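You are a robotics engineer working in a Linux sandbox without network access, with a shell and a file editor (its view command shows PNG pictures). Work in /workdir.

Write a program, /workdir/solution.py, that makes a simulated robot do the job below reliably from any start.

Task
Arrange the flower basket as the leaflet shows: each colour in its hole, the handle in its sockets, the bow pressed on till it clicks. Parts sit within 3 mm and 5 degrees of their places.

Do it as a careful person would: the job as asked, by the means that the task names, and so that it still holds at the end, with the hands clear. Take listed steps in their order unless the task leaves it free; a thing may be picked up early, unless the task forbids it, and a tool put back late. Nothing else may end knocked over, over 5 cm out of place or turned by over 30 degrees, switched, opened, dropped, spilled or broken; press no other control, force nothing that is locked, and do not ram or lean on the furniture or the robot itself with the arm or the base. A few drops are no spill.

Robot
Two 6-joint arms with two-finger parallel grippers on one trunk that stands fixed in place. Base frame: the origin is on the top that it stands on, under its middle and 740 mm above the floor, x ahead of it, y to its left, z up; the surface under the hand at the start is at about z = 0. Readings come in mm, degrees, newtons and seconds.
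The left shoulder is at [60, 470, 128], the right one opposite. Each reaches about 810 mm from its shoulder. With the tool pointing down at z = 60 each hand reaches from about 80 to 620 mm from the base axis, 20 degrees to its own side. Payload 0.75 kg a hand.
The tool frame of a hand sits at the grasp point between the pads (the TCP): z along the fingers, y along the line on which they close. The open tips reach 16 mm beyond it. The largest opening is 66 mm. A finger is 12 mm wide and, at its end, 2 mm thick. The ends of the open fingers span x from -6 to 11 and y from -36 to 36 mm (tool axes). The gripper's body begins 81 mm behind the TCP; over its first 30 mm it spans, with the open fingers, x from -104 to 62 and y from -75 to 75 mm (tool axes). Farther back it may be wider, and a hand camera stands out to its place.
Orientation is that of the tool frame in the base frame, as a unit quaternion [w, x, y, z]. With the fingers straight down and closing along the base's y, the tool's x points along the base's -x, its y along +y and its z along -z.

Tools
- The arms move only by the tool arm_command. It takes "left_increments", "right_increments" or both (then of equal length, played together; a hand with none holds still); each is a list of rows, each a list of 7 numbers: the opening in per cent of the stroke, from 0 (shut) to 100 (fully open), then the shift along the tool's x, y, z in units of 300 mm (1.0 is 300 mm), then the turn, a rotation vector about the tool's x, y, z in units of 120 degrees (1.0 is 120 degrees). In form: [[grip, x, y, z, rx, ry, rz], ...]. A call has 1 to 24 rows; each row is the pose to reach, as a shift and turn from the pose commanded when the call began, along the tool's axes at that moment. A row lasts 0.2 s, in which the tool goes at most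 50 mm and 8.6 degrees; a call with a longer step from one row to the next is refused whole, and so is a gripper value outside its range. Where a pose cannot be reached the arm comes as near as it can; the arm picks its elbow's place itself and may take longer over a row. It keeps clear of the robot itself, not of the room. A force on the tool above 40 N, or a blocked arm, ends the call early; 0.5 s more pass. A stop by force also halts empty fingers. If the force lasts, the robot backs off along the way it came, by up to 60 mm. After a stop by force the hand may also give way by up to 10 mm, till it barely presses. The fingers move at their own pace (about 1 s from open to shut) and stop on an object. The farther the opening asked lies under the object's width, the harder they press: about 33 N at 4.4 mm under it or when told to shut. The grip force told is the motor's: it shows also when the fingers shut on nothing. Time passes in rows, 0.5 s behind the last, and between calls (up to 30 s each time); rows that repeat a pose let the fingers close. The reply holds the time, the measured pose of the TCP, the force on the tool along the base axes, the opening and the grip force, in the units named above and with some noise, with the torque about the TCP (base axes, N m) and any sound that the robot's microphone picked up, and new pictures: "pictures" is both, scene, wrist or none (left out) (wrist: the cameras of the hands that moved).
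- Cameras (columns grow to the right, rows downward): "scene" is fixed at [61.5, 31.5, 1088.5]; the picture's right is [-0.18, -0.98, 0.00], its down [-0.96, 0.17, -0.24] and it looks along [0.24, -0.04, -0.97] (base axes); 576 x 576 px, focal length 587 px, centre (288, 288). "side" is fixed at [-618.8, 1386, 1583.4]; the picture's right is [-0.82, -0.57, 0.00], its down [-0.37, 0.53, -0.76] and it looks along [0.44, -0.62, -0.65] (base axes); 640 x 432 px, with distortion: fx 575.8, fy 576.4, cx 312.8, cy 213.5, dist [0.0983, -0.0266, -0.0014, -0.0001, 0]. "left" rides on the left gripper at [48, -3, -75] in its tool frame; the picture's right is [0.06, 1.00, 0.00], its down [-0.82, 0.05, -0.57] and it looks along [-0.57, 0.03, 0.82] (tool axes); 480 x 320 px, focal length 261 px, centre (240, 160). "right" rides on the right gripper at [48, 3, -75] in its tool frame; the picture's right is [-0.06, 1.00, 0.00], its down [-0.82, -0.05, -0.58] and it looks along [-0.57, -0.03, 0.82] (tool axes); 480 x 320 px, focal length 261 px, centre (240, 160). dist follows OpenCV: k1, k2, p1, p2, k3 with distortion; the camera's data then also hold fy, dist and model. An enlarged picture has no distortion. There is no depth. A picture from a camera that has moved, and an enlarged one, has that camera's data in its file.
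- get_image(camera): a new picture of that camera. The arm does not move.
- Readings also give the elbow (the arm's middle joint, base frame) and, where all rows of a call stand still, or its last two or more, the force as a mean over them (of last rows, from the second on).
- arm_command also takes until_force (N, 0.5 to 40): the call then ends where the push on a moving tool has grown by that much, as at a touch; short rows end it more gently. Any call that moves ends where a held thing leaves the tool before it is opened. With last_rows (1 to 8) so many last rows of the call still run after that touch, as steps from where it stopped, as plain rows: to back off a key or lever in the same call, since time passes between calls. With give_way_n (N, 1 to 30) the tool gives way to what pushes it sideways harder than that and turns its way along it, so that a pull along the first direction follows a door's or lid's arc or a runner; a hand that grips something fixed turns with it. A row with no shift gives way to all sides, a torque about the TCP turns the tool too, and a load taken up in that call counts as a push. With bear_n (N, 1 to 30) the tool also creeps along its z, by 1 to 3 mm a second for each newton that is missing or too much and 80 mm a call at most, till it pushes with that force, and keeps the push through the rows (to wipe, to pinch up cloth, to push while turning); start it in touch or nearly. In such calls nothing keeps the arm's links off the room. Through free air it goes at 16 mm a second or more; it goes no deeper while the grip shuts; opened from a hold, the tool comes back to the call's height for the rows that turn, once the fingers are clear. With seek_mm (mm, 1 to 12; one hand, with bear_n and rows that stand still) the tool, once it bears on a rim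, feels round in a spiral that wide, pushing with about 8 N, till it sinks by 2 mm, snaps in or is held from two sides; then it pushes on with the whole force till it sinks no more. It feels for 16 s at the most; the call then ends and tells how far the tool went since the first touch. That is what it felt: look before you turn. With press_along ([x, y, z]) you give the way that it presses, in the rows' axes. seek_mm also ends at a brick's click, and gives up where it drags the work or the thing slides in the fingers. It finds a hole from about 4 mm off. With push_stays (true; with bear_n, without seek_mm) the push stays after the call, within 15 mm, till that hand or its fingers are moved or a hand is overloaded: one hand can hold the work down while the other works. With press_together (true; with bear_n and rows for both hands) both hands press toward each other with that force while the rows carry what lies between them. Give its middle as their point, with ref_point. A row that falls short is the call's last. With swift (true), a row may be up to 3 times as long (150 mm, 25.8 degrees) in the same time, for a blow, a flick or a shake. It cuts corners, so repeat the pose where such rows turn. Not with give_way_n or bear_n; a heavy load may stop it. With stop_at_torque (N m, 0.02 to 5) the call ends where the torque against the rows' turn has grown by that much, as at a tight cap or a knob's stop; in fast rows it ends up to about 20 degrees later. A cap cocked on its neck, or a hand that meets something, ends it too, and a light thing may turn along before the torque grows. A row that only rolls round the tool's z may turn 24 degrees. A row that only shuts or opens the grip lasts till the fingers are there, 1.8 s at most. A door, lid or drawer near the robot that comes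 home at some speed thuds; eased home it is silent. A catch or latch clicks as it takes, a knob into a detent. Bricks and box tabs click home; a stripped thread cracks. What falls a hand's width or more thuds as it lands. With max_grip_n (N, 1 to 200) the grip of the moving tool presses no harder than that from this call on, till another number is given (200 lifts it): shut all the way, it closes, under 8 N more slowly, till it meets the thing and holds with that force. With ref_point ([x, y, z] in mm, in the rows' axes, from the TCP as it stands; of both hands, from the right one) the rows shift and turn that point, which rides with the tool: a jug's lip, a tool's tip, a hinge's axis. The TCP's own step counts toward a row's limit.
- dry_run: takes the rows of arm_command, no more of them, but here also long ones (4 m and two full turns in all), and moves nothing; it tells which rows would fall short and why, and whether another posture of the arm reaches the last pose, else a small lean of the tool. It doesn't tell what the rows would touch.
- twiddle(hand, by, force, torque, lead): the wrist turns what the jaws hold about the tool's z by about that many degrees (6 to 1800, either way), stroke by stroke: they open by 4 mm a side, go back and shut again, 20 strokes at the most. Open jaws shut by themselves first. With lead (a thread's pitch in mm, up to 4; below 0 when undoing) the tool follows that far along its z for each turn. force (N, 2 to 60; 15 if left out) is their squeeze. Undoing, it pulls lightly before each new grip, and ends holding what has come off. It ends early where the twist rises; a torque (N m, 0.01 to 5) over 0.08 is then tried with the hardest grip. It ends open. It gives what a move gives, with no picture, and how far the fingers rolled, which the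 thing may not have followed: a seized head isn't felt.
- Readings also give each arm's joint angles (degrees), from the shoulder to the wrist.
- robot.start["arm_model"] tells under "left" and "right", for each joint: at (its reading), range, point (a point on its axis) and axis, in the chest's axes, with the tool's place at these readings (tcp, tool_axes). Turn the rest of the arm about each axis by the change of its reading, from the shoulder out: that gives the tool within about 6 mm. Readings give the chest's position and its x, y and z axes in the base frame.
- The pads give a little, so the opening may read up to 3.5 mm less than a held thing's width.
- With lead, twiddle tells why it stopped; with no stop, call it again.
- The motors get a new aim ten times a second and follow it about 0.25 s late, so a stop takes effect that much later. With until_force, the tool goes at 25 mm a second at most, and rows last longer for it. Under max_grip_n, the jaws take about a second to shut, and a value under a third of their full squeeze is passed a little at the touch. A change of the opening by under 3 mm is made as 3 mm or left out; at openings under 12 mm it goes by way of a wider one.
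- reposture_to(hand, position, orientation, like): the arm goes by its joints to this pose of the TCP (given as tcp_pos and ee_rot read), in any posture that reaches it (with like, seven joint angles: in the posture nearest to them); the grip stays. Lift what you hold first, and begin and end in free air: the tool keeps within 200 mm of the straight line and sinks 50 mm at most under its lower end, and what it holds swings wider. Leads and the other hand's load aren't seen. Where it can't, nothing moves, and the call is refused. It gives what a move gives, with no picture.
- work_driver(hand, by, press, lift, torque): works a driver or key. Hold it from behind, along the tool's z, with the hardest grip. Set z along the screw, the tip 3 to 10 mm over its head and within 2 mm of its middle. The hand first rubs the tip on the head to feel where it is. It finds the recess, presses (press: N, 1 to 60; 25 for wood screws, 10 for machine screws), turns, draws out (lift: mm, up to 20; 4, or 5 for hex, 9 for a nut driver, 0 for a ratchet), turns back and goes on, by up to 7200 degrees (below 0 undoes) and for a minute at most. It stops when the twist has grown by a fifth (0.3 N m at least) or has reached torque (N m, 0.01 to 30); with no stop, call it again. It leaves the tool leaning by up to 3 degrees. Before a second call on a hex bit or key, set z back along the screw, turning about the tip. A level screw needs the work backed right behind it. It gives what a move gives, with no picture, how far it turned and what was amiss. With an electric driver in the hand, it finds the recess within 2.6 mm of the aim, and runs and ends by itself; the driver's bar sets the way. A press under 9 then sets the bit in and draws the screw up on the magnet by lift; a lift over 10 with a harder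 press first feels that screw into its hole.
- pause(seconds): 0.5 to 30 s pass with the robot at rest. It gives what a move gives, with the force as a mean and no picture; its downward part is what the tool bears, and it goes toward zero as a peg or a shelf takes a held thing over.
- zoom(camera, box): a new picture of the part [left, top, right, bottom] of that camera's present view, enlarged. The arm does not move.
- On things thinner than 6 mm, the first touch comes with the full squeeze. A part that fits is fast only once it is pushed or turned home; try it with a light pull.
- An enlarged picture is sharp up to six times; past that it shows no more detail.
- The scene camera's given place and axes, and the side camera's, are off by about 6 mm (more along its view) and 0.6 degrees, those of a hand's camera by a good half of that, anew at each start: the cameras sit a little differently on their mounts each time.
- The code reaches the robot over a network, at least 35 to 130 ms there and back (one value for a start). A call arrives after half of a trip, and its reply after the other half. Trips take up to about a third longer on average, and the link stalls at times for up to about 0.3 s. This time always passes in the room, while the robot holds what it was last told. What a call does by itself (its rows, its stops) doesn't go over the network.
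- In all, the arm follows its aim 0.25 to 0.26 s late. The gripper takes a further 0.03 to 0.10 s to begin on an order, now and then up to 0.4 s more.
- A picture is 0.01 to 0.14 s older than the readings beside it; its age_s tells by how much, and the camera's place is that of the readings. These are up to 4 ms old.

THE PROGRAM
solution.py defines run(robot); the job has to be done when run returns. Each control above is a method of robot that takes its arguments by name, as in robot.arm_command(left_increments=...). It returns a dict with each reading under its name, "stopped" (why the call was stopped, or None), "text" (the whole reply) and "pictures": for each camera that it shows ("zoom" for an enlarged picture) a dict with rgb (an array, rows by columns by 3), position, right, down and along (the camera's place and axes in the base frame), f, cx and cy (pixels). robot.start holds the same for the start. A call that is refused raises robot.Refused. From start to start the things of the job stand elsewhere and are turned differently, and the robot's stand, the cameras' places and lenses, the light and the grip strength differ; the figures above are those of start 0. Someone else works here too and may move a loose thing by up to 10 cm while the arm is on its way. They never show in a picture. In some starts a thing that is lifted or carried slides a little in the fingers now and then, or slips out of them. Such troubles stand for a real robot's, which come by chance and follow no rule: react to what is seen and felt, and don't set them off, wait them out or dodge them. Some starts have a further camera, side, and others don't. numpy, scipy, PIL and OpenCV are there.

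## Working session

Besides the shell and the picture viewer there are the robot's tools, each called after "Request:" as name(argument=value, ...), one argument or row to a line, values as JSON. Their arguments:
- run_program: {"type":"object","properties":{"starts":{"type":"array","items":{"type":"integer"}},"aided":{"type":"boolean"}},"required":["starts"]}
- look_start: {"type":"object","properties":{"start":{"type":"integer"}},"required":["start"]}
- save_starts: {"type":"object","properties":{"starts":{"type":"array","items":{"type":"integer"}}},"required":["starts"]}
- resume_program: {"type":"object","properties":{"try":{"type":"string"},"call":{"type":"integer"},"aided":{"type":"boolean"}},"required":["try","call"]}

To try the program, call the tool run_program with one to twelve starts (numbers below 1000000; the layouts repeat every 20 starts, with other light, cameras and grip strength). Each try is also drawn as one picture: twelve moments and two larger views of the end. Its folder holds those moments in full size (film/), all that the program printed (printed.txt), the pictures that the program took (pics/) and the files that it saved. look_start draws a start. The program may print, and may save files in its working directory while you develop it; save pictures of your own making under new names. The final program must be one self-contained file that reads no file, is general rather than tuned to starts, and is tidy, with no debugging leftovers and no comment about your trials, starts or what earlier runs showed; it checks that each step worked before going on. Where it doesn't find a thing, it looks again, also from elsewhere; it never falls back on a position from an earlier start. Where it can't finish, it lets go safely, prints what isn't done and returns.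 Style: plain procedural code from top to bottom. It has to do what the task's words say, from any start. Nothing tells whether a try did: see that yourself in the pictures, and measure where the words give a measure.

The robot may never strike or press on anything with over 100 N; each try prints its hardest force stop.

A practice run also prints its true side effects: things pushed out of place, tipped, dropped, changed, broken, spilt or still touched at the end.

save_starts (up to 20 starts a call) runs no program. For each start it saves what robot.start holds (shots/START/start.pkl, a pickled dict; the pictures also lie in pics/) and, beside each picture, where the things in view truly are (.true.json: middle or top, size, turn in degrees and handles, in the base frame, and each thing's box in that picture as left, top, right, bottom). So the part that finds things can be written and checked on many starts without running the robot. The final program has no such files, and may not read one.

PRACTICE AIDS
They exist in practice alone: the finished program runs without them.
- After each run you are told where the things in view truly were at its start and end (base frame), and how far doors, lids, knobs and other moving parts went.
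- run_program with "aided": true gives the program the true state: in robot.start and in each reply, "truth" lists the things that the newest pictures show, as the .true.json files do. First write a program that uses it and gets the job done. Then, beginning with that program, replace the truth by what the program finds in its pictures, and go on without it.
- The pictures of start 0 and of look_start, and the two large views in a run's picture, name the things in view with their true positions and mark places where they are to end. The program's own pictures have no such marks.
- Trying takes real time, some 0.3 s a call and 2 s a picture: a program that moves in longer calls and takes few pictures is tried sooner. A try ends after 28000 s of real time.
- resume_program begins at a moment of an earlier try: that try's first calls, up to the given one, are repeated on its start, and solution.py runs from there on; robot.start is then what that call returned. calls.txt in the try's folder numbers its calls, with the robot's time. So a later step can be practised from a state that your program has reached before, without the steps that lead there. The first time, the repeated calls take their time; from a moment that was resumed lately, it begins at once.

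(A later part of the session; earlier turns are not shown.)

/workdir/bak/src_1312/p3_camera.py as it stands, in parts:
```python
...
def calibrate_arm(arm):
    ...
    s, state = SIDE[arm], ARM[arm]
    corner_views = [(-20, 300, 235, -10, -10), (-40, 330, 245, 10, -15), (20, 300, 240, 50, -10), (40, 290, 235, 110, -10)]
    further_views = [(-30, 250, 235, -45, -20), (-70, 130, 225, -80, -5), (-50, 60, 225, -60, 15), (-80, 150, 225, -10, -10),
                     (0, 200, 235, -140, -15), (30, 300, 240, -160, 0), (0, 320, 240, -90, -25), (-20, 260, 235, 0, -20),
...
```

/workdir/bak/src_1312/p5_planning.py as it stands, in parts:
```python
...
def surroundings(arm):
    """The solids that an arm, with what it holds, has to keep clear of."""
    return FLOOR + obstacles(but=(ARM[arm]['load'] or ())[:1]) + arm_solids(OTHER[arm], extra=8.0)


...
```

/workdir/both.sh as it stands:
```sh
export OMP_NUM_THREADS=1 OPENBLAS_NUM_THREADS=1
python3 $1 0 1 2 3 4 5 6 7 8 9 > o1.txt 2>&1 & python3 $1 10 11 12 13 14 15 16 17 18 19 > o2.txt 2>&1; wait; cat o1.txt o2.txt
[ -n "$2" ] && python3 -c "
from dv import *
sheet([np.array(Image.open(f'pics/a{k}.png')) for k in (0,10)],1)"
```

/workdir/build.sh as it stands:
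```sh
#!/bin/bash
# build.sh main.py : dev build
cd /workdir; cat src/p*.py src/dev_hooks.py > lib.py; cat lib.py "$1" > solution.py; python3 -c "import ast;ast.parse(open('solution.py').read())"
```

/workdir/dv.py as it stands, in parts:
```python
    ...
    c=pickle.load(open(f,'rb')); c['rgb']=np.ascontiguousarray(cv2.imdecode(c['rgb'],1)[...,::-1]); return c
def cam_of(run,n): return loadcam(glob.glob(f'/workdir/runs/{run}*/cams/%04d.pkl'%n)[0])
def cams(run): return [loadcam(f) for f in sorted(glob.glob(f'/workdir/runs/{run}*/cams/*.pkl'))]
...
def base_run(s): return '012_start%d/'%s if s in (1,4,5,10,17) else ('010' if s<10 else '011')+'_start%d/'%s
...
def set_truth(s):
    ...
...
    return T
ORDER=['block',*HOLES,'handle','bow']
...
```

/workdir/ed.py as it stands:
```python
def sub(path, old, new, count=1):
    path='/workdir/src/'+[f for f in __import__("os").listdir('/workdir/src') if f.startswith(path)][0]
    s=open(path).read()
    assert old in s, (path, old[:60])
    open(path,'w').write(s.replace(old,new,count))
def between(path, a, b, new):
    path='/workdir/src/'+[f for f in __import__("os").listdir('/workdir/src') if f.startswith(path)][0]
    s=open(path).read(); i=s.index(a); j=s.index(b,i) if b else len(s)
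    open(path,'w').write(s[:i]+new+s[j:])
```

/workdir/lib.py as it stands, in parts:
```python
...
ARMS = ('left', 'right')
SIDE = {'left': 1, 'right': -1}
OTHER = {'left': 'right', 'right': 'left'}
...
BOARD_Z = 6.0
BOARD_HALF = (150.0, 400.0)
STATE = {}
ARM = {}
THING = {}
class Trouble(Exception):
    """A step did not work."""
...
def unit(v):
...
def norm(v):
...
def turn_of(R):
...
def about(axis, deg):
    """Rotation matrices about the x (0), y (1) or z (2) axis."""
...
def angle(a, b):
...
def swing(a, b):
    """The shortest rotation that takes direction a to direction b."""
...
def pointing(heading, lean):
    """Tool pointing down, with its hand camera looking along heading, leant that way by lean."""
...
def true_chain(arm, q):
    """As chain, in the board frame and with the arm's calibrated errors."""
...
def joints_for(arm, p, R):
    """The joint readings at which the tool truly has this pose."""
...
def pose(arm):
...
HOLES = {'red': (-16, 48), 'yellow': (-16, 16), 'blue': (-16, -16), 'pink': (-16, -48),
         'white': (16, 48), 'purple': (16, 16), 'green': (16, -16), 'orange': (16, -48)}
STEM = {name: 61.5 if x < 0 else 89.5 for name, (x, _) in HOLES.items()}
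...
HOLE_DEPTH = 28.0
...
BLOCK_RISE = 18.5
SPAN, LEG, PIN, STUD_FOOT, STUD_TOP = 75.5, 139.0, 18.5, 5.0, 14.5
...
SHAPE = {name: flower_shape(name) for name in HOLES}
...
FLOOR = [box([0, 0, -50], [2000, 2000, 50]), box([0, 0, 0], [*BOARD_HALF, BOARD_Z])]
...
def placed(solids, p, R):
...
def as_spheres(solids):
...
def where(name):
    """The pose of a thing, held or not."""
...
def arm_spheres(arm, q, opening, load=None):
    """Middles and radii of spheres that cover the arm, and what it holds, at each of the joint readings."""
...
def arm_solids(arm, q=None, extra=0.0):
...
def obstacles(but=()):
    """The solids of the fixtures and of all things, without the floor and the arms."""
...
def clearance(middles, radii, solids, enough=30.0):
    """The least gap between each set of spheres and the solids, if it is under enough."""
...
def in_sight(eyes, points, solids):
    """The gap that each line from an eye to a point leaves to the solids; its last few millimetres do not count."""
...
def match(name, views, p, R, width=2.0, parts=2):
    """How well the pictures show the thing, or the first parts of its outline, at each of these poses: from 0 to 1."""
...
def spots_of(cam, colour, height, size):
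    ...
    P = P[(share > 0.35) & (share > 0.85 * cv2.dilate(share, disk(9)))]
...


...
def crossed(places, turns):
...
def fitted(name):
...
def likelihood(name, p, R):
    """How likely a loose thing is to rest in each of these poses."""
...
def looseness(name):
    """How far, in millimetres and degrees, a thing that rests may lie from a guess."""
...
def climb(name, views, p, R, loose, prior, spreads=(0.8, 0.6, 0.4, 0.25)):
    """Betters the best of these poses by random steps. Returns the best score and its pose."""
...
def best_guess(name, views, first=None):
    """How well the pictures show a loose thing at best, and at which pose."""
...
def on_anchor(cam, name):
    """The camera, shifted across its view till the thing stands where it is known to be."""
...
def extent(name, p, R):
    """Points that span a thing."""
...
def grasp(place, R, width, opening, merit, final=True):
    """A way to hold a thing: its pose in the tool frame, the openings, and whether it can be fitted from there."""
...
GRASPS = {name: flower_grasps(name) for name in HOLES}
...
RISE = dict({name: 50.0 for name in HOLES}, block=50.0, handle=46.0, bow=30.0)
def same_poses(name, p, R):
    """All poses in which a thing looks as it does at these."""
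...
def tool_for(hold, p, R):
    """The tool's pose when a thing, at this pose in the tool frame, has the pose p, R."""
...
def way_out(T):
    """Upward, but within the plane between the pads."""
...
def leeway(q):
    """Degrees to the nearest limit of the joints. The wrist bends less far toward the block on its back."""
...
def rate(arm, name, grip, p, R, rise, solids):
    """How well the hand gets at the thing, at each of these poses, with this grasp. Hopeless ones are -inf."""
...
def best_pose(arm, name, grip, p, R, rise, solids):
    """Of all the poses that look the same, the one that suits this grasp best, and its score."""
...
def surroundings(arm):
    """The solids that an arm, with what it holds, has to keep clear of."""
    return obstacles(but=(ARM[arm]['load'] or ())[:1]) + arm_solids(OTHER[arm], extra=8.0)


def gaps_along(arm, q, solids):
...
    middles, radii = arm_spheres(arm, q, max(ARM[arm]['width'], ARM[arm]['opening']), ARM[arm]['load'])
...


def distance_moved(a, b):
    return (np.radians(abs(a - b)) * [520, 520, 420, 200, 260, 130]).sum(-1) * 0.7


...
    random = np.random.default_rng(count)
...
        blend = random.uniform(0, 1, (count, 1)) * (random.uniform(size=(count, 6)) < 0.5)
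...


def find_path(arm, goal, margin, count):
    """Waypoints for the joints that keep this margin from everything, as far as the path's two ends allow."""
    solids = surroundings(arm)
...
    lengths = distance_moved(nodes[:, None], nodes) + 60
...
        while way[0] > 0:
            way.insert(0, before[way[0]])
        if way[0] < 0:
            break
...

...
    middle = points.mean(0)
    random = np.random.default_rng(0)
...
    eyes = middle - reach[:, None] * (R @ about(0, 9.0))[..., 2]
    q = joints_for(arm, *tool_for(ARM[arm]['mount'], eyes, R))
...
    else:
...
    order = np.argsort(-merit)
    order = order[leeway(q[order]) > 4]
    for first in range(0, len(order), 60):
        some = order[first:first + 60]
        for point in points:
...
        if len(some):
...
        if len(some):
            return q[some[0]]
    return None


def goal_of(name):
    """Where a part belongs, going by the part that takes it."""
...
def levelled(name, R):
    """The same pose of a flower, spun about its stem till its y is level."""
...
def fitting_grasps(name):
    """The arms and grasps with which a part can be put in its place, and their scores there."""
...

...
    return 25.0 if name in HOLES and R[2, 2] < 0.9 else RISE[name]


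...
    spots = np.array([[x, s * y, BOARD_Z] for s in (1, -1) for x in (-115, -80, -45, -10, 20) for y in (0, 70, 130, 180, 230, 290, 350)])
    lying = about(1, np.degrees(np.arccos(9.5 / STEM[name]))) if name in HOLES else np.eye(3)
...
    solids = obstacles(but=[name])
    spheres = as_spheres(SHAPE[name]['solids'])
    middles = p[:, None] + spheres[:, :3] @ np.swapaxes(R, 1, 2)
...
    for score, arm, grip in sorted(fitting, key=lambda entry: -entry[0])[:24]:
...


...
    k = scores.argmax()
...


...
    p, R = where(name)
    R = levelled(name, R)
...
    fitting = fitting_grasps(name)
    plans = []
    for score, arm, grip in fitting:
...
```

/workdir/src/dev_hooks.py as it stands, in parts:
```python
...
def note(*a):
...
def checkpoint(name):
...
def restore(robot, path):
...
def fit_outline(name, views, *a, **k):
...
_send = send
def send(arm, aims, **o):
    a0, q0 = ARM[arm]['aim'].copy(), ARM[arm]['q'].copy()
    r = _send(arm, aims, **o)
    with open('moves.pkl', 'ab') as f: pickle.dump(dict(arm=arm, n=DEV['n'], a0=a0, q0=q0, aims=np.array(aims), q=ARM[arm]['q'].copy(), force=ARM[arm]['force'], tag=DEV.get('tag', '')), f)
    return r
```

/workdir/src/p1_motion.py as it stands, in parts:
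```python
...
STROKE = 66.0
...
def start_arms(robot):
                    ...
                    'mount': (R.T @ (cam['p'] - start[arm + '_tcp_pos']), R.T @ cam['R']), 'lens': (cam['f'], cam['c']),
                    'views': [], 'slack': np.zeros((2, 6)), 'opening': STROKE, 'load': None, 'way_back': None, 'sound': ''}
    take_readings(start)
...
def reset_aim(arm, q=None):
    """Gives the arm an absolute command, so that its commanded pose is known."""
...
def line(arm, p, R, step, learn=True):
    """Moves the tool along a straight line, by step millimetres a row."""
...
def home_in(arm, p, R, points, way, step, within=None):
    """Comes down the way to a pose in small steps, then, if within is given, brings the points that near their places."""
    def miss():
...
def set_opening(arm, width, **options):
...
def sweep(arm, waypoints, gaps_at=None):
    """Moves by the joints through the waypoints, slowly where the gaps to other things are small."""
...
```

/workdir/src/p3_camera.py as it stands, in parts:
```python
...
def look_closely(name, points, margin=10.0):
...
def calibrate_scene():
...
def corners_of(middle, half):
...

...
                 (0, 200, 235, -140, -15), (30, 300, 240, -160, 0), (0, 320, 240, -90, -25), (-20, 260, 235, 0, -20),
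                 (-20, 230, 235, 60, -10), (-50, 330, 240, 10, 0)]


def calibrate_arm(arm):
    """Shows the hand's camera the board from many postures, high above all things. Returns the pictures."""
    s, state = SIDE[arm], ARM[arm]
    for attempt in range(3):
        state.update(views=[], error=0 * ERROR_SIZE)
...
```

```bash
cd /workdir && python3 - <<'E'
import sys; sys.path.insert(0,'/workdir')
from ed import *
between('p5','def gaps_along','def viewpoint','''def gaps_along(arm, q, solids):
    """The gaps that the arm leaves to the solids and, at a third of their size, to the floor."""
    middles, radii = arm_spheres(arm, q, max(ARM[arm]['width'], ARM[arm]['opening']), ARM[arm]['load'])
    gaps = np.column_stack([clearance(middles, radii, solids), clearance(middles, radii, FLOOR, 90.0) / 3])
    return np.where(leeway(q)[:, None] > -3, gaps, -100)


def distance_moved(a, b):
    return (np.radians(abs(a - b)) * [520, 520, 420, 200, 260, 130]).sum(-1) * 0.7


def stations(arm, ends, count):
    """Joint readings that a path may lead through: round its ends, and high up between them."""
    random = np.random.default_rng(count)
    p, R = true_chain(arm, ends[0] + random.uniform(0, 1, (count, 1)) * (ends[1] - ends[0]))[:2]
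    nodes = [[park_joints(arm)], joints_for(arm, p + random.uniform([-120, -60, 30], [30, 60, 260], (count, 3)), R)]
    for end, other in (ends, ends[::-1]):
        p, R = true_chain(arm, end)[:2]
        shifts = unit(random.normal([0, 0, 0.8], 1, (count, 3))) * random.uniform(25, 220, (count, 1))
        shifts[:12] = np.kron([[30], [70], [140]], [Z, -R[:, 2], -X, unit(ARM[arm]['base'][0] - p) + Z])
        near = joints_for(arm, p + shifts, R)
        blend = random.uniform(0, 1, (count, 1)) * (random.uniform(size=(count, 6)) < 0.5)
        nodes += [near, near + blend * (other - near), near + blend * (park_joints(arm) - near)]
    return np.vstack(nodes)


def find_path(arm, goal, margin, count):
    """Waypoints for the joints that keep this margin from everything, as far as the path's two ends allow."""
    solids = surroundings(arm)
    ends = np.array([ARM[arm]['q'], goal])
    at_ends = np.minimum(gaps_along(arm, ends, solids), margin) - [1.5, 0.7]
    nodes = stations(arm, ends, count)
    nodes = np.vstack([ends, nodes[(leeway(nodes) > 2) & (gaps_along(arm, nodes, solids).min(1) > margin)]])
    lengths = distance_moved(nodes[:, None], nodes) + 60
    tolls, cleared = np.zeros(len(nodes)), set()
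    for _ in range(6 * count):
        way, before = [1], dijkstra(lengths + tolls, indices=0, return_predecessors=True)[1]
        while way[0] > 0:
            way.insert(0, before[way[0]])
        if way[0] < 0:
            break
        for a, b in sorted(set(zip(way, way[1:])) - cleared):
            q = np.linspace(nodes[a], nodes[b], int(lengths[a, b] / 14))
            needed = (at_ends + distance_moved(q[:, None], ends)[..., None] * [0.15, 0.06]).min(1).clip(max=margin)
            if np.any(gaps_along(arm, q, solids) < needed):
                lengths[a, b] = lengths[b, a] = np.inf
                tolls[[a, b]] += 60
                break
            cleared.add((a, b))
        else:
            return nodes[way[1:]]
    return None


''')
between('p5','def viewpoint','def goal_of','''def viewpoint(arm, points, solids, radius, along=None):
    """Joint readings from which the hand's camera sees the points, and this far round them, if it can along this line."""
    middle = points.mean(0)
    random = np.random.default_rng(0)
    count = 8000
    reach = max(160.0, 2.0 * radius) + random.uniform(0, 1, count) ** 1.5 * 160
    dip, heading = random.uniform(15, 80, count), random.uniform(0, 360, count)
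    R = about(2, heading) @ about(1, 90 + dip) @ about(2, random.normal(-90, 45, count)) @ about(0, -9.0)
    eyes = middle - reach[:, None] * (R @ about(0, 9.0))[..., 2]
    q = joints_for(arm, *tool_for(ARM[arm]['mount'], eyes, R))
    merit = -reach / 100 - 10 / leeway(q).clip(1) - distance_moved(q, ARM[arm]['q']) / 1500
    if along is None:
        merit -= abs(dip - 45) / 25 + 6 * (0.7 - np.sin(np.radians(angle(eyes - middle, STATE['scene']['p'] - middle)))).clip(0)
    else:
        merit -= abs(dip - 35) / 20 + 3 * (about(2, heading)[..., 1] @ along) ** 2
    order = np.argsort(-merit)
    order = order[leeway(q[order]) > 4]
    for first in range(0, len(order), 60):
        some = order[first:first + 60]
        for point in points:
            some = some[in_sight(eyes[some], point, solids) > 1.5] if len(some) else some
        if len(some):
            some = some[(gaps_along(arm, q[some], surroundings(arm)) > [20, 13]).all(1)]
        if len(some):
            return q[some[0]]
    return None


''')
sub('p5',"    return FLOOR + obstacles(but=(ARM[arm]['load'] or ())[:1])","    return obstacles(but=(ARM[arm]['load'] or ())[:1])")
between('p5','def resting_places',None,'''def lift_of(name, R):
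    """How far a part is lifted straight up from where it rests."""
    return 25.0 if name in HOLES and R[2, 2] < 0.9 else RISE[name]


def resting_places(name, fitting):
    """Free poses on the board from which a part can be picked up and fitted, and how well."""
    spots = np.array([[x, s * y, BOARD_Z] for s in (1, -1) for x in (-115, -80, -45, -10, 20) for y in (0, 70, 130, 180, 230, 290, 350)])
    lying = about(1, np.degrees(np.arccos(9.5 / STEM[name]))) if name in HOLES else np.eye(3)
    p, R = crossed(spots + {'block': 36, 'bow': 0}.get(name, 11) * Z, about(2, np.arange(0, 360, 30.0)) @ lying)
    solids = obstacles(but=[name])
    spheres = as_spheres(SHAPE[name]['solids'])
    middles = p[:, None] + spheres[:, :3] @ np.swapaxes(R, 1, 2)
    free = (clearance(middles, spheres[:, 3], solids) > 24) & np.all(abs(middles[..., :2]) < np.subtract(BOARD_HALF, 14), (1, 2))
    p, R = np.repeat(p[free], 2, 0), (R[free, None] @ about(2, np.array([0, 180.0]))).reshape(-1, 3, 3)
    scores = np.full(len(p), -30.0)
    for score, arm, grip in sorted(fitting, key=lambda entry: -entry[0])[:24]:
        scores = np.maximum(scores, rate(arm, name, grip, p, R, lift_of(name, lying), solids) + score - grip['merit'])
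    scores = np.repeat(scores.reshape(-1, 2).max(1), 2) - norm(p - where(name)[0]) / 400
    best = np.argsort(-scores)[:160]
    return p[best], R[best], scores[best]


def best_rest(arm, name, grip, places):
    """Of these places, the one that is best for laying a part down from this grasp, and its score."""
    p, R, later = places
    if name in HOLES and grip['R'][1, 2] ** 2 > 1e-4:
        p, R, later = *same_poses(name, p[:60], R[:60]), np.repeat(later[:60], 36)
    scores = np.r_[rate(arm, name, grip, p + Z, R, 25.0, obstacles(but=[name])) + later - grip['merit'], -np.inf]
    k = scores.argmax()
    return (scores[k], p[k], R[k]) if scores[k] > -np.inf else (-np.inf, None, None)


def plan_pick(name, ignoring=()):
    """The best arm, grasp and pose for picking a part up, and whether it can be fitted straight away. None if there is no way."""
    p, R = where(name)
    R = levelled(name, R)
    solids = obstacles(but=[name, *ignoring])
    fitting = fitting_grasps(name)
    plans = []
    for score, arm, grip in fitting:
        here, *at = best_pose(arm, name, grip, p, R, lift_of(name, R), solids)
        plans.append((score + here - grip['merit'], arm, grip, at, True))
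    if max([plan[0] for plan in plans], default=-np.inf) < -9 and name != 'handle':
        picks = [(*best_pose(arm, name, grip, p, R, lift_of(name, R), solids), arm, grip) for arm in ARMS for grip in GRASPS[name]]
        picks = sorted([pick for pick in picks if pick[0] > -np.inf], key=lambda pick: -pick[0])
        places = resting_places(name, fitting) if picks else None
        for here, p1, R1, arm, grip in picks[:12]:
            plans.append((here + best_rest(arm, name, grip, places)[0] - 2, arm, grip, (p1, R1), False))
    return max([plan for plan in plans if plan[0] > -np.inf], key=lambda plan: plan[0], default=None)
''')
E
cat > src/p6_skills.py <<'E'
# ---------------------------------------------------------------- getting about

def travel(arm, goal):
    """Takes the arm to these joint readings round all obstacles."""
    if ARM[arm]['aim_lost']:
        reset_aim(arm)
    for margin, count in ((16, 25), (15, 50), (9, 80), (4, 120)):
        path = find_path(arm, goal, margin, count)
        if path is not None:
            solids = surroundings(arm)
            note('travel', arm, margin, len(path))
            return sweep(arm, path, lambda q: (gaps_along(arm, q, solids) * [1, 3]).min(1))
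        if norm(goal - park_joints(arm)) > 1 and not ARM[OTHER[arm]]['load']:
            park(OTHER[arm])
    raise Trouble('the ' + arm + ' arm found no free way')


def park(arm):
    if abs(ARM[arm]['q'] - park_joints(arm)).max() > 4:
        travel(arm, park_joints(arm))


def watch(arm, name, points, radius, along=None):
    """Takes an empty hand to where its camera sees these points of a thing. True if there is such a place."""
    q = viewpoint(arm, points, obstacles(but=[name]) + arm_solids(OTHER[arm]), radius, along)
    if q is not None:
        ARM[arm]['opening'] = STROKE
        travel(arm, q)
        look_by_hand(arm)
    return q is not None


# ---------------------------------------------------------------- finding

ORDER = ['block', *HOLES, 'handle', 'bow']


def overview():
    """Pictures of the work top, taken by the hands from high up."""
    pictures = []
    for arm in ARMS:
        for x, y, z, heading, lean in FURTHER_VIEWS:
            q = joints_for(arm, np.array([x, SIDE[arm] * y, z]), pointing(SIDE[arm] * heading, lean))
            if gaps_along(arm, q[None], surroundings(arm)).min() > 18:
                travel(arm, q)
                pictures.append(look_by_hand(arm))
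        park(arm)
    return pictures


def relocate(name, p, R):
    """Notes a thing's new pose. What is fitted into the basket goes along with it."""
    p0, R0 = where(name)
    whole = name in ('basket', 'block') and fitted(name)
    for thing in [THING[other] for other in THING if fitted(other)] if whole else [THING[name]]:
        thing.update(p=p + R @ R0.T @ (thing['p'] - p0), R=R @ R0.T @ thing['R'])


def find(name, tiles, pictures):
    """Searches the scene camera's pictures and those of the hands for a thing."""
    score, p, R = best_guess(name, tiles + pictures, len(tiles))
    if score < 0.45:
        score, p, R = best_guess(name, tiles + pictures)
    note('find', name, score, p, R is not None and R[:, 2])
    if score < 0.25:
        THING.pop(name, None)
    elif name == 'basket' and name in THING:
        relocate(name, p, as_held(name, R, THING[name]['R']))
    elif not (fitted(name) and norm(p - THING[name]['p']) < 4):
        THING[name] = {'p': p, 'R': R, 'views': [], 'fitted': name == 'basket'}


def look_round(pictures=None):
    """Checks that all things are where they were, and searches for those that are not."""
    for arm in ARMS:
        park(arm)
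    if 'leaflet' not in THING:
        find('leaflet', [look_closely('scene', [[x, y, 0] for x in (130, 280) for y in (-330, 330)], 0)], [])
    tiles = [look_closely('scene', corners_of([x, y, 10], [150, 185, 0]), 0) for x in (-180, 100) for y in (-335, 0, 335)]

    def shown(name):
        return match(name, tiles, THING[name]['p'][None], THING[name]['R'][None], 2.5)[0]

    for name in ['basket', *ORDER]:
        if not holder(name) and (name not in THING or shown(name) < 0.55 * THING[name].get('shown', 0.5)):
            note('missing', name, name in THING and (shown(name), THING[name].get('shown')))
            pictures = pictures or overview()
            find(name, tiles, pictures)
        if name in THING:
            THING[name]['shown'] = shown(name)


def refit(name, views, older=()):
    """Fits a resting thing to new pictures and to those that showed it there before."""
    thing = THING[name]
    every = [*views, *older]
    loose = looseness(name)
    score, p, R = climb(name, every, thing['p'][None], thing['R'][None], loose, lambda p, R: likelihood(name, p, R), (1.2, 0.8, 0.5, 0.3))
    p, R, shares, cov = fit_outline(name, every, p, as_held(name, R, thing['R']), 0.6 * loose, (2, 1.5, 1, 0.8, 0.8))
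    note('refit', name, 'score', score, 'shares', shares, 'p', p, 'z', R[:, 2], 'moved', p - thing['p'], angle(R[:, 2], thing['R'][:, 2]))
    if shares[:len(views)].max() < 0.45 or score < 0.2:
        del THING[name]
        raise Trouble('the ' + name + ' is not where it was')
    relocate(name, p, R)
    thing['views'] = every[:4]


def inspect(name):
    """Looks at a resting thing from near by, with the scene camera as a second eye."""
    p, R = where(name)
    points = extent(name, p, R)
    middle = np.array([p, (p + points.mean(0)) / 2 if name == 'handle' else p - 0.5 * STEM.get(name, 0) * R[:, 2]])
    for arm in sorted(ARMS, key=lambda arm: norm(ARM[arm]['base'][0] - p)):
        older = [look_closely('scene', points, 25)]
        if watch(arm, name, middle, norm(points - middle.mean(0)).max()):
            return refit(name, [look_closely(arm, points, 15)], older)
    refit(name, older)


# ---------------------------------------------------------------- picking up

def holder(name):
    return next((arm for arm in ARMS if ARM[arm]['load'] and ARM[arm]['load'][0] == name), None)


def hold(arm, name, p, R):
    """Notes that the arm holds a part, which has this pose now."""
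    tool, T = pose(arm)
    ARM[arm]['load'] = (name, (p - tool) @ T, T.T @ R)


def present_grasp(arm):
    state = ARM[arm]
    return grasp(*state['load'][1:], state['width'], min(state['width'] + 10, STROKE), 0)


def as_held(name, R, like):
    """Of the poses that look the same as R, the one nearest to like."""
    if name in HOLES:
        return swing(like[:, 2], R[:, 2]) @ like
    return R @ about(2, 180.0 * (R[:, 1] @ like[:, 1] < 0))


def pick(name, arm, grip, at):
    """Picks a part up with this grasp."""
    state, thing = ARM[arm], THING[name]
    park(OTHER[arm])
    P, T = tool_for((grip['p'], grip['R']), *at)
    way, rise = way_out(T), lift_of(name, at[1])
    set_opening(arm, grip['opening'])
    travel(arm, joints_for(arm, P + (rise + 8) * way, T))
    line(arm, P + rise * way, T, 4.0)
    look_by_hand(arm)
    refit(name, [look_closely(arm, extent(name, *at), 12)], thing['views'])
    at = thing['p'], as_held(name, thing['R'], at[1])
    P, T = tool_for((grip['p'], grip['R']), *at)
    state['way_back'] = P + rise * way, T
    if rise > 30:
        line(arm, P + 26 * way, T, 6.0)
    home_in(arm, P, T, np.array([[3, 0, 12.0]]), way, 4.0, 0.9)
    set_opening(arm, 0, max_grip_n=10 if name in HOLES else 25)
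    note('width', state['width'])
    if not -5 < state['width'] - grip['width'] < 4 or state['width'] < 1.2:
        set_opening(arm, grip['opening'])
        del THING[name]
        raise Trouble('the fingers missed the ' + name)
    state['held_width'] = state['width']
    hold(arm, name, *at)
    thing['views'] = []
    line(arm, pose(arm)[0] + 0.45 * rise * way, T, 3.0, False)
    line(arm, P + rise * way, T, 8.0)
    state['way_back'] = None
    check_load(arm, [look_closely(arm, extent(name, *where(name)), 15)])


def check_load(arm, views):
    """Fits what the arm holds to the pictures."""
    name, place, axes = ARM[arm]['load']
    p0, R0 = where(name)
    T = pose(arm)[1]

    def prior(p, R):
        return np.exp(-0.05 * norm((p - p0) @ T / [5, 1.5, 5]) ** 2 - 0.05 * norm(turn_of(R @ R0.T) @ T / [8, 15, 8]) ** 2)

    score, p, R = climb(name, views, p0[None], R0[None], np.array([2, 2, 2, 4, 4, 4]), prior, (1.5, 1.0, 0.5, 0.3))
    p, R, shares, cov = fit_outline(name, views, p0, R0, [3, 1, 3, 5, 8, 5], (2, 1.5, 1, 0.8, 0.8), T, (p, as_held(name, R, R0)))
    hold(arm, name, p, R)
    note('load', name, 'score', score, 'shares', shares, 'in hand', ARM[arm]['load'][1], 'change', ARM[arm]['load'][1] - place, turn_of(ARM[arm]['load'][2] @ axes.T))
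    return shares.max() > 0.45


def let_go(arm, rise):
    """Opens the fingers and draws the hand up."""
    state = ARM[arm]
    name, opening = state['load'][0], present_grasp(arm)['opening']
    THING[name] = dict(zip('pR', where(name)), views=[], fitted=False)
    state['load'] = None
    set_opening(arm, opening)
    tool, T = pose(arm)
    line(arm, tool + 0.4 * rise * way_out(T), T, 4.0)
    line(arm, tool + rise * way_out(T), T, 8.0)
    state['way_back'] = None


def lay_down(arm):
    """Sets the held part down on the board, where it can be picked up well."""
    name = ARM[arm]['load'][0]
    score, p, R = best_rest(arm, name, present_grasp(arm), resting_places(name, fitting_grasps(name)))
    note('lay', name, score, p)
    if p is None:
        raise Trouble('there is no place to lay the ' + name + ' down')
    P, T = tool_for(ARM[arm]['load'][1:], p, R)
    travel(arm, joints_for(arm, P + 28 * Z, T))
    line(arm, P + 10 * Z, T, 6.0)
    home_in(arm, P, T, np.array([[3, 0, 12.0]]), Z, 3.5)
    let_go(arm, 28)
    inspect(name)


def fetch(name):
    """Picks a part up so that it can be fitted. Returns the arm."""
    arm = holder(name)
    if arm and best_pose(arm, name, present_grasp(arm), *goal_of(name), RISE[name], obstacles(but=[name]))[0] > -np.inf and ARM[arm]['ready']:
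        return arm
    lay_down(arm) if arm else inspect(name)
    for _ in range(3):
        plan = plan_pick(name)
        if plan is None:
            raise Trouble('the hands cannot get at the ' + name)
        score, arm, grip, at, ARM[plan[1]]['ready'] = plan
        note('plan', name, score, arm, grip['p'], grip['R'][:, 2], plan[4])
        pick(name, arm, grip, at)
        if ARM[arm]['ready']:
            return arm
        lay_down(arm)
    raise Trouble('the ' + name + ' could not be taken so that it fits')


# ---------------------------------------------------------------- fitting

DEPTH = dict({name: HOLE_DEPTH for name in HOLES}, block=36 - BLOCK_RISE, handle=PIN, bow=STUD_TOP - STUD_FOOT)
ANCHOR = dict({name: 'block' for name in HOLES}, block='basket', handle='basket', bow='handle')
ENDS = dict({name: np.array([-STEM[name] * Z]) for name in HOLES}, block=np.array([[0, -65, -36.0], [0, 65, -36]]),
            handle=np.array([[0, -SPAN, -LEG - PIN], [0, SPAN, -LEG - PIN]]), bow=np.zeros((1, 3)))


def above(arm, height):
    """The tool's pose that holds its part this high above its place."""
    name = ARM[arm]['load'][0]
    p, R = goal_of(name)
    return tool_for(ARM[arm]['load'][1:], p + height * R[:, 2], as_held(name, R, where(name)[1]))


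def miss_of(name):
    """How far the part's ends lie beside and above their places."""
    p, R = where(name)
    goal, axes = goal_of(name)
    return (p + ENDS[name] @ R.T - goal - ENDS[name] @ as_held(name, axes, R).T) @ axes


def close_ups(name, eyes):
    """Enlarged pictures of a part and of where it goes in."""
    goal, axes = goal_of(name)
    mouths = goal + (ENDS[name] + DEPTH[name] * Z) @ axes.T
    if name == 'handle':
        return [look_closely(eye, [mouth - 5 * Z, mouth + 45 * Z], 22) for eye in eyes for mouth in mouths]
    return [look_closely(eye, np.vstack([extent(name, *where(name)), mouths]), 16) for eye in eyes]


def measure(arm, eyes):
    """Measures the held part against the part that takes it. Returns its miss."""
    name = ARM[arm]['load'][0]
    anchor = ANCHOR[name]
    views = close_ups(name, eyes)
    doubt = [1, 0.5, 0.3, 0.1, 0.3, 0.1] if anchor == 'handle' else [1, 1, 0.01, 0.01, 0.01, 0.5]
    p, R, shares, _ = fit_outline(anchor, views, *where(anchor), doubt)
    note('anchor', anchor, shares, p - where(anchor)[0], turn_of(R @ where(anchor)[1].T))
    if shares.max() < 0.4:
        THING[anchor]['shown'] = np.inf
        raise Trouble('the ' + anchor + ' is not where it was')
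    relocate(anchor, p, R)
    anchored = [on_anchor(cam, anchor) for cam in views]
    note('shifts', *[(a['p'] - b['p']).round(1) for a, b in zip(anchored, views)], np.array([a['doubt'] for a in anchored]))
    if not check_load(arm, anchored):
        ARM[arm]['ready'] = False
        raise Trouble('the ' + name + ' is not seen in the fingers')
    note('miss', miss_of(name).ravel())
    return miss_of(name)


def lower(arm, height, step, within=None):
    name, place, axes = ARM[arm]['load']
    home_in(arm, *above(arm, height), place + ENDS[name] @ axes.T, Z, step, within)


def lead_in(arm):
    """Carries the held part to its place, lines it up by sight and lowers its ends in. Returns the cameras that watch it."""
    state = ARM[arm]
    name, depth = state['load'][0], DEPTH[state['load'][0]]
    score, p, R = best_pose(arm, name, present_grasp(arm), *goal_of(name), RISE[name], obstacles(but=[name]))
    note('bring', name, score)
    if score == -np.inf:
        raise Trouble('the ' + name + ' cannot be fitted as it is held')
    travel(arm, joints_for(arm, *tool_for(state['load'][1:], p + RISE[name] * Z, R)))
    look_by_hand(arm)
    state['way_back'] = pose(arm)
    line(arm, *above(arm, depth + 13), 4.0)
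    goal, axes = goal_of(name)
    mouths = goal + (ENDS[name] + depth * Z) @ axes.T
    points = mouths + 9 * Z + np.array([[0, 22, 8], [0, -22, 8]]) @ axes.T if name == 'bow' else np.vstack([mouths + Z, mouths + 10 * Z])
    watched = watch(OTHER[arm], name, points, norm(points - points.mean(0)).max() + 20, unit(pose(arm)[1][:, 1] * [1, 1, 0]))
    eyes = ['scene', arm] + [OTHER[arm]] * watched
    checkpoint(name + '_over')
    for attempt in range(6):
        measure(arm, eyes)
        if rate(arm, name, present_grasp(arm), goal[None], as_held(name, axes, where(name)[1])[None], depth, obstacles(but=[name]))[0] == -np.inf:
            state['ready'] = state['ready'] and attempt == 0
            raise Trouble('the ' + name + ' has shifted in the fingers')
        lower(arm, depth + 3, 2.5, 0.6)
        if norm(measure(arm, eyes)[:, :2]).max() < 1.2:
            lower(arm, depth + 1.5, 2.5, 0.6)
            lower(arm, depth - 7, 2.8)
            if measure(arm, eyes)[:, 2].max() < depth - 3.5:
                return eyes
        line(arm, *above(arm, depth + 18), 3.0, False)
        line(arm, *above(arm, depth + 11), 3.0)
    raise Trouble('the ' + name + ' did not go in')


def put_in(arm):
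    """Fits the held part and checks how it sits."""
    name = ARM[arm]['load'][0]
    eyes = lead_in(arm)
    checkpoint(name + '_in')
    lower(arm, 2.0 if name in HOLES else -1.0, 3.5)
    note('down', miss_of(name).ravel(), ARM[arm]['force'], ARM[arm]['sound'])
    let_go(arm, 40)
    confirm(name, eyes)


def confirm(name, eyes):
    """Checks by sight that a part sits in its place."""
    goal, axes = goal_of(name)
    refit(name, [on_anchor(cam, ANCHOR[name]) for cam in close_ups(name, eyes)])
    p, R = where(name)
    note('seated', name, p - goal, turn_of(as_held(name, R, axes) @ axes.T))
    if norm((p - goal)[:2]) > 4.5 or abs(p - goal)[2] > 2.2:
        raise Trouble('the ' + name + ' does not sit in its place')
    THING[name].update(p=goal if name in HOLES else p, R=axes if name in HOLES else as_held(name, R, axes), fitted=True, shown=0)


def recover():
    """Draws the hands back into free air."""
    for arm in ARMS:
        way_back, ARM[arm]['way_back'] = ARM[arm]['way_back'], None
        if way_back:
            tool, T = pose(arm)
            line(arm, tool + max(way_back[0][2] - tool[2], 0) * way_out(T), T, 4.0, False)


def arrange():
    """Fits all parts in the leaflet's order. Returns those that are not in their places."""
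    troubles = dict.fromkeys(ORDER, 0)
    while True:
        name = None
        try:
            recover()
            if not any(ARM[arm]['load'] for arm in ARMS):
                look_round()
            name = next((name for name in ORDER if not fitted(name)), None)
            if name is None:
                return []
            checkpoint(name)
            if name not in THING or 'basket' not in THING:
                raise Trouble('the ' + name + ' was not found')
            if name == 'block' and not holder(name):
                inspect('basket')
            put_in(fetch(name))
        except (Trouble, STATE['robot'].Refused) as trouble:
            note('TROUBLE', trouble)
            name = name or next((name for name in ORDER if not fitted(name)), ORDER[-1])
            troubles[name] += 1
            if troubles[name] > 4:
                print('Giving up:', trouble)
                return [name for name in ORDER if not fitted(name)]
E
python3 - <<'E'
import sys; sys.path.insert(0,'/workdir')
from ed import *
s=open('/workdir/src/p3_camera.py').read()
i=s.index("    corner_views = ["); j=s.index("    for attempt in range(3):",i)
s=s[:i]+s[j:]
s=s.replace("def calibrate_arm(arm):",'''# Tool poses of the left hand, high above all things: x, y, z, heading and lean.
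CORNER_VIEWS = [(-20, 300, 235, -10, -10), (-40, 330, 245, 10, -15), (20, 300, 240, 50, -10), (40, 290, 235, 110, -10)]
FURTHER_VIEWS = [(-30, 250, 235, -45, -20), (-70, 130, 225, -80, -5), (-50, 60, 225, -60, 15), (-80, 150, 225, -10, -10),
                 (0, 200, 235, -140, -15), (30, 300, 240, -160, 0), (0, 320, 240, -90, -25), (-20, 260, 235, 0, -20),
                 (-20, 230, 235, 60, -10), (-50, 330, 240, 10, 0)]


def calibrate_arm(arm):''').replace('corner_views','CORNER_VIEWS').replace('further_views','FURTHER_VIEWS')
open('/workdir/src/p3_camera.py','w').write(s)
sub('p1',"'load': None, 'sound': ''}","'load': None, 'way_back': None, 'sound': ''}")
sub('p4',"    return P[clearance(P[:, None], 0.0, placed(SHAPE['leaflet']['solids'], *where('leaflet')), 5.0) > 0]",
"    return P[clearance(P[:, None], 0.0, placed(SHAPE['leaflet']['solids'], *where('leaflet')), 5.0) > 0] if 'leaflet' in THING else P")
sub('dev',"    r = _send(arm, aims, **o)\n","    r = _send(arm, aims, **o)\n")
E
cat > main.py <<'E'


def run(robot):
    start_arms(robot)
    clear_the_view()
    calibrate_scene()
    pictures = []
    for arm in ARMS:
        pictures += calibrate_arm(arm)
        sweep(arm, [park_joints(arm)])
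    look_round(pictures)
    print('Not done:', arrange())
E
sed -i "s/    return T\$/    for n in THING: THING[n].update(fitted=n=='basket',views=[])\n    return T/" dv.py
cat > t11.py <<'E'
from dv import *
import sys
for s in map(int,sys.argv[1:]):
    restore(None,'runs/'+base_run(s)+'ck_cal.pkl'); set_truth(s); out=[]; t0=time.time()
    for a in ARMS:
        if len(ARM[a]['views'])<9: ARM[a]['error']*=0
    for name in ORDER:
        txt=name[:3]+':'
        for k in range(3):
            plan=plan_pick(name)
            if not plan: txt+='NONE'; break
            sc,arm,g,at,ready=plan
            pitch=np.degrees(np.arctan2(-g['R'][0,2],-g['R'][2,2]))
            txt+='%s%d%s(%.0f)'%(arm[0],round(pitch),('' if abs(g['R'][1,2])<.01 else 'k') if g['width']>10 else 'c' if g['width']>6 else 's',sc)
            if ready: break
            _,p,R=best_rest(arm,name,g,resting_places(name,fitting_grasps(name)))
            txt+='>'; THING[name].update(p=p,R=R)
        if name in HOLES and STEM[name]<70 or 'NONE' in txt or '>' in txt or name in('handle','bow'): out.append(txt)
        p,R=goal_of(name); THING[name].update(p=p,R=R,fitted=True)
    print(s,'%.0fs'%(time.time()-t0),' '.join(out),flush=True)
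E
./build.sh main.py; bash both.sh t11.py
```

```text
0 5s red:l-55(-10) yel:r35(-4) blu:r55(-7) pin:NONE han:r20(-3) bow:r20(-3)
1 14s red:l-110(-11)>l40(-5) yel:r-25(-9) blu:r60k(-15)>r40(-5) pin:l-60(-11)>l40(-5) han:r25(-4) bow:r-20(-4)
2 8s red:l40(-5) yel:r-55(-8) blu:r90(-13)>r40(-5) pin:r100(-12)>r40(-5) han:r15(-3) bow:r15(-3)
3 13s red:l-80(-11)>l40(-5) yel:r90(-12)>r40(-5) blu:r-120s(-19)>r40(-6) pin:l-100(-14)>l40(-6) han:r20(-3) bow:r20(-4)
4 6s red:l35(-4) yel:NONE blu:r40(-5) pin:r-80(-11)>r40(-5) han:r20(-3) bow:r20(-3)
5 13s red:l80(-11)>l40(-5) yel:r90k(-16)>r40(-5) blu:r35(-3) pin:l-70(-11)>l40(-5) han:r20(-3) bow:r-25(-4)
6 15s red:l80(-11)>l40(-5) yel:r80(-11)>r40(-5) blu:r-55(-9) pin:l-60k(-15)>l40(-5) han:r10(-3) bow:r20(-4)
7 14s red:l80c(-17)>l40(-5) yel:r-55(-10) blu:r-80(-12)>r40(-5) pin:r100k(-15)>r40(-5) han:r25(-4) bow:r-25(-4)
8 6s red:l90(-11)>l40(-5) yel:r30(-3) blu:r40(-6) pin:l-50(-8) han:r20(-3) bow:r20(-3)
9 5s red:l55(-8) yel:r70(-12)>r40(-5) blu:NONE pin:r55(-9) han:r20(-3) bow:r-25(-4)
10 15s red:l100k(-14)>l40(-5) yel:r-80(-12)>r40(-5) blu:r-55(-11) pin:l-70(-12)>l40(-5) han:r20(-3) bow:r-25(-4)
11 12s red:l80(-11)>l40(-5) yel:r-50k(-16)>r40(-5) blu:r-90(-11)>r40(-5) pin:l-35(-7) han:r25(-4) bow:r20(-4)
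12 9s red:l90(-10)>l40(-5) yel:r80(-14)>r40(-5) blu:r-55(-11) pin:r-35(-7) han:r15(-3) bow:r10(-3)
13 9s red:l90(-10)>l40(-5) yel:r50(-6) blu:r45(-6) pin:l110(-12)>l40(-5) han:r20(-3) bow:r20(-4)
14 11s red:l50(-6) yel:r50k(-16)>r40(-5) blu:r-80(-12)>r40(-5) pin:l90(-11)>l40(-5) han:r20(-3) bow:r-25(-4)
15 39s red:l100(-10)>l40(-5) yel:r110(-13)>r40(-6) blu:r-110c(-16)>r45(-5) pin:l-110k(-15)>l40(-5) han:r20(-3) bow:r0(-8)>r20(-4)
16 13s red:l35(-4) yel:r-90(-12)>r40(-5) blu:r-80(-12)>r40(-5) pin:r-50k(-14)>r40(-5) han:r10(-3) bow:r10(-3)
17 8s red:l35(-4) yel:r-110(-13)>r40(-6) blu:r-55(-9) pin:l100(-12)>l40(-5) han:r20(-3) bow:r-20(-4)
18 13s red:l-100k(-14)>l40(-5) yel:r40(-5) blu:r50k(-15)>r40(-5) pin:l70k(-15)>r40(-5) han:r25(-4) bow:r20(-4)
19 16s red:l100(-11)>l40(-5) yel:NONE blu:r100(-12)>r40(-5) pin:r-80(-11)>r40(-5) han:r0(-3) bow:r0(-3)
```

Request:
run_program(
  starts=[8,2,13],
)

```text
start 8: the program ran to its end; ended at 935 s after 806 calls; force stops 0; side effects: posy green is still touched; picture: runs/019_start8/film.png
truly, at the start (base frame, mm): stem block middle [319.0, 329.0, 24.0], turned -176.0 degrees; red bud bunch middle [477.0, 397.0, 12.0], turned -20.0 degrees; yellow bud bunch middle [492.0, -323.0, 12.0], turned -28.0 degrees; blue bud bunch middle [549.0, -266.0, 8.0], turned -26.0 degrees; pink bud bunch middle [501.0, 113.0, 12.0], turned -78.0 degrees; white bud bunch middle [421.0, 225.0, 61.0], turned -90.0 degrees; purple bud bunch middle [421.0, -270.0, 61.0], turned -90.0 degrees; green bud bunch middle [419.0, 334.0, 61.0], turned -90.0 degrees; orange bud bunch middle [421.0, -160.0, 61.0], turned -90.0 degrees; basket handle middle [310.0, -245.0, 97.0], turned -90.0 degrees; ribbon bow middle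 [202.0, -229.0, 14.0], turned 177.0 degrees; cane flower basket middle [345.0, 5.0, 32.0], turned -90.0 degrees; grey parts board middle [345.0, 5.0, 19.0], turned -90.0 degrees; basket leaflet middle [630.0, 5.0, 133.0], turned -90.0 degrees
truly, at the end (base frame, mm): stem block middle [345.0, 6.0, 46.0], turned 90.0 degrees; red bud bunch middle [329.0, 54.0, 73.0], turned 105.0 degrees; yellow bud bunch middle [328.0, 23.0, 73.0], turned 174.0 degrees; blue bud bunch middle [329.0, -10.0, 73.0], turned -175.0 degrees; pink bud bunch middle [328.0, -41.0, 73.0], turned -16.0 degrees; white bud bunch middle [361.0, 55.0, 87.0], turned -53.0 degrees; purple bud bunch middle [360.0, 21.0, 87.0], turned -4.0 degrees; green bud bunch middle [359.0, -10.0, 115.0], turned -171.0 degrees; orange bud bunch middle [421.0, -160.0, 61.0], turned -90.0 degrees; basket handle middle [310.0, -245.0, 97.0], turned -90.0 degrees; ribbon bow middle [202.0, -229.0, 14.0], turned 177.0 degrees; cane flower basket middle [345.0, 5.0, 32.0], turned -90.0 degrees; grey parts board middle [345.0, 5.0, 19.0], turned -90.0 degrees; basket leaflet middle [630.0, 5.0, 133.0], turned -90.0 degrees
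Giving up: there is no place to lay the green down
Not done: ['green', 'orange', 'handle', 'bow']

start 2: the program ran to its end; ended at 469 s after 399 calls; force stops 0; side effects: posy blue is still touched; picture: runs/019_start2/film.png
truly, at the start (base frame, mm): stem block middle [236.0, 267.0, 24.0], turned -79.0 degrees; red bud bunch middle [426.0, 270.0, 14.0], turned 144.0 degrees; yellow bud bunch middle [409.0, -386.0, 12.0], turned -133.0 degrees; blue bud bunch middle [425.0, -241.0, 16.0], turned 131.0 degrees; pink bud bunch middle [421.0, -35.0, 14.0], turned -144.0 degrees; white bud bunch middle [371.0, 225.0, 61.0], turned -90.0 degrees; purple bud bunch middle [371.0, -270.0, 61.0], turned -90.0 degrees; green bud bunch middle [369.0, 334.0, 61.0], turned -90.0 degrees; orange bud bunch middle [371.0, -160.0, 61.0], turned -90.0 degrees; basket handle middle [260.0, -245.0, 97.0], turned -90.0 degrees; ribbon bow middle [58.0, -174.0, 8.0], turned 161.0 degrees; cane flower basket middle [295.0, 5.0, 32.0], turned -90.0 degrees; grey parts board middle [295.0, 5.0, 19.0], turned -90.0 degrees; basket leaflet middle [581.0, 38.0, 133.0], turned -91.0 degrees
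truly, at the end (base frame, mm): stem block middle [296.0, 5.0, 46.0], turned -90.0 degrees; red bud bunch middle [279.0, 54.0, 73.0], turned 64.0 degrees; yellow bud bunch middle [280.0, 22.0, 73.0], turned -178.0 degrees; blue bud bunch middle [425.0, -242.0, 43.0], turned 134.0 degrees; pink bud bunch middle [421.0, -35.0, 14.0], turned -144.0 degrees; white bud bunch middle [371.0, 225.0, 61.0], turned -90.0 degrees; purple bud bunch middle [371.0, -270.0, 61.0], turned -90.0 degrees; green bud bunch middle [369.0, 334.0, 61.0], turned -90.0 degrees; orange bud bunch middle [371.0, -160.0, 61.0], turned -90.0 degrees; basket handle middle [260.0, -245.0, 97.0], turned -90.0 degrees; ribbon bow middle [58.0, -174.0, 8.0], turned 161.0 degrees; grey parts board middle [295.0, 5.0, 19.0], turned -90.0 degrees; cane flower basket middle [295.0, 5.0, 32.0], turned -90.0 degrees; basket leaflet middle [581.0, 38.0, 133.0], turned -91.0 degrees
Giving up: there is no place to lay the blue down
Not done: ['blue', 'pink', 'white', 'purple', 'green', 'orange', 'handle', 'bow']

start 13: the program ran to its end; ended at 242 s after 215 calls; force stops 0; side effects: posy red is still touched; picture: runs/019_start13/film.png
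truly, at the start (base frame, mm): stem block middle [282.0, 334.0, 24.0], turned -122.0 degrees; red bud bunch middle [302.0, 179.0, 14.0], turned 161.0 degrees; yellow bud bunch middle [459.0, -398.0, 10.0], turned 24.0 degrees; blue bud bunch middle [298.0, -369.0, 14.0], turned 92.0 degrees; pink bud bunch middle [483.0, 53.0, 11.0], turned 99.0 degrees; white bud bunch middle [421.0, 225.0, 61.0], turned -90.0 degrees; purple bud bunch middle [421.0, -270.0, 61.0], turned -90.0 degrees; green bud bunch middle [419.0, 334.0, 61.0], turned -90.0 degrees; orange bud bunch middle [421.0, -160.0, 61.0], turned -90.0 degrees; basket handle middle [310.0, -245.0, 97.0], turned -90.0 degrees; ribbon bow middle [234.0, -278.0, 14.0], turned 110.0 degrees; cane flower basket middle [345.0, 5.0, 32.0], turned -90.0 degrees; grey parts board middle [345.0, 5.0, 19.0], turned -90.0 degrees; basket leaflet middle [630.0, 5.0, 133.0], turned -90.0 degrees
truly, at the end (base frame, mm): stem block middle [345.0, 6.0, 46.0], turned 90.0 degrees; red bud bunch middle [301.0, 178.0, 42.0], turned 161.0 degrees; yellow bud bunch middle [459.0, -398.0, 10.0], turned 24.0 degrees; blue bud bunch middle [298.0, -369.0, 14.0], turned 92.0 degrees; pink bud bunch middle [483.0, 53.0, 11.0], turned 99.0 degrees; white bud bunch middle [421.0, 225.0, 61.0], turned -90.0 degrees; purple bud bunch middle [421.0, -270.0, 61.0], turned -90.0 degrees; green bud bunch middle [419.0, 334.0, 61.0], turned -90.0 degrees; orange bud bunch middle [421.0, -160.0, 61.0], turned -90.0 degrees; basket handle middle [310.0, -245.0, 97.0], turned -90.0 degrees; ribbon bow middle [234.0, -278.0, 14.0], turned 110.0 degrees; cane flower basket middle [345.0, 5.0, 32.0], turned -90.0 degrees; grey parts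 board middle [345.0, 5.0, 19.0], turned -90.0 degrees; basket leaflet middle [630.0, 5.0, 133.0], turned -90.0 degrees
Giving up: there is no place to lay the red down
Not done: ['red', 'yellow', 'blue', 'pink', 'white', 'purple', 'green', 'orange', 'handle', 'bow']
```

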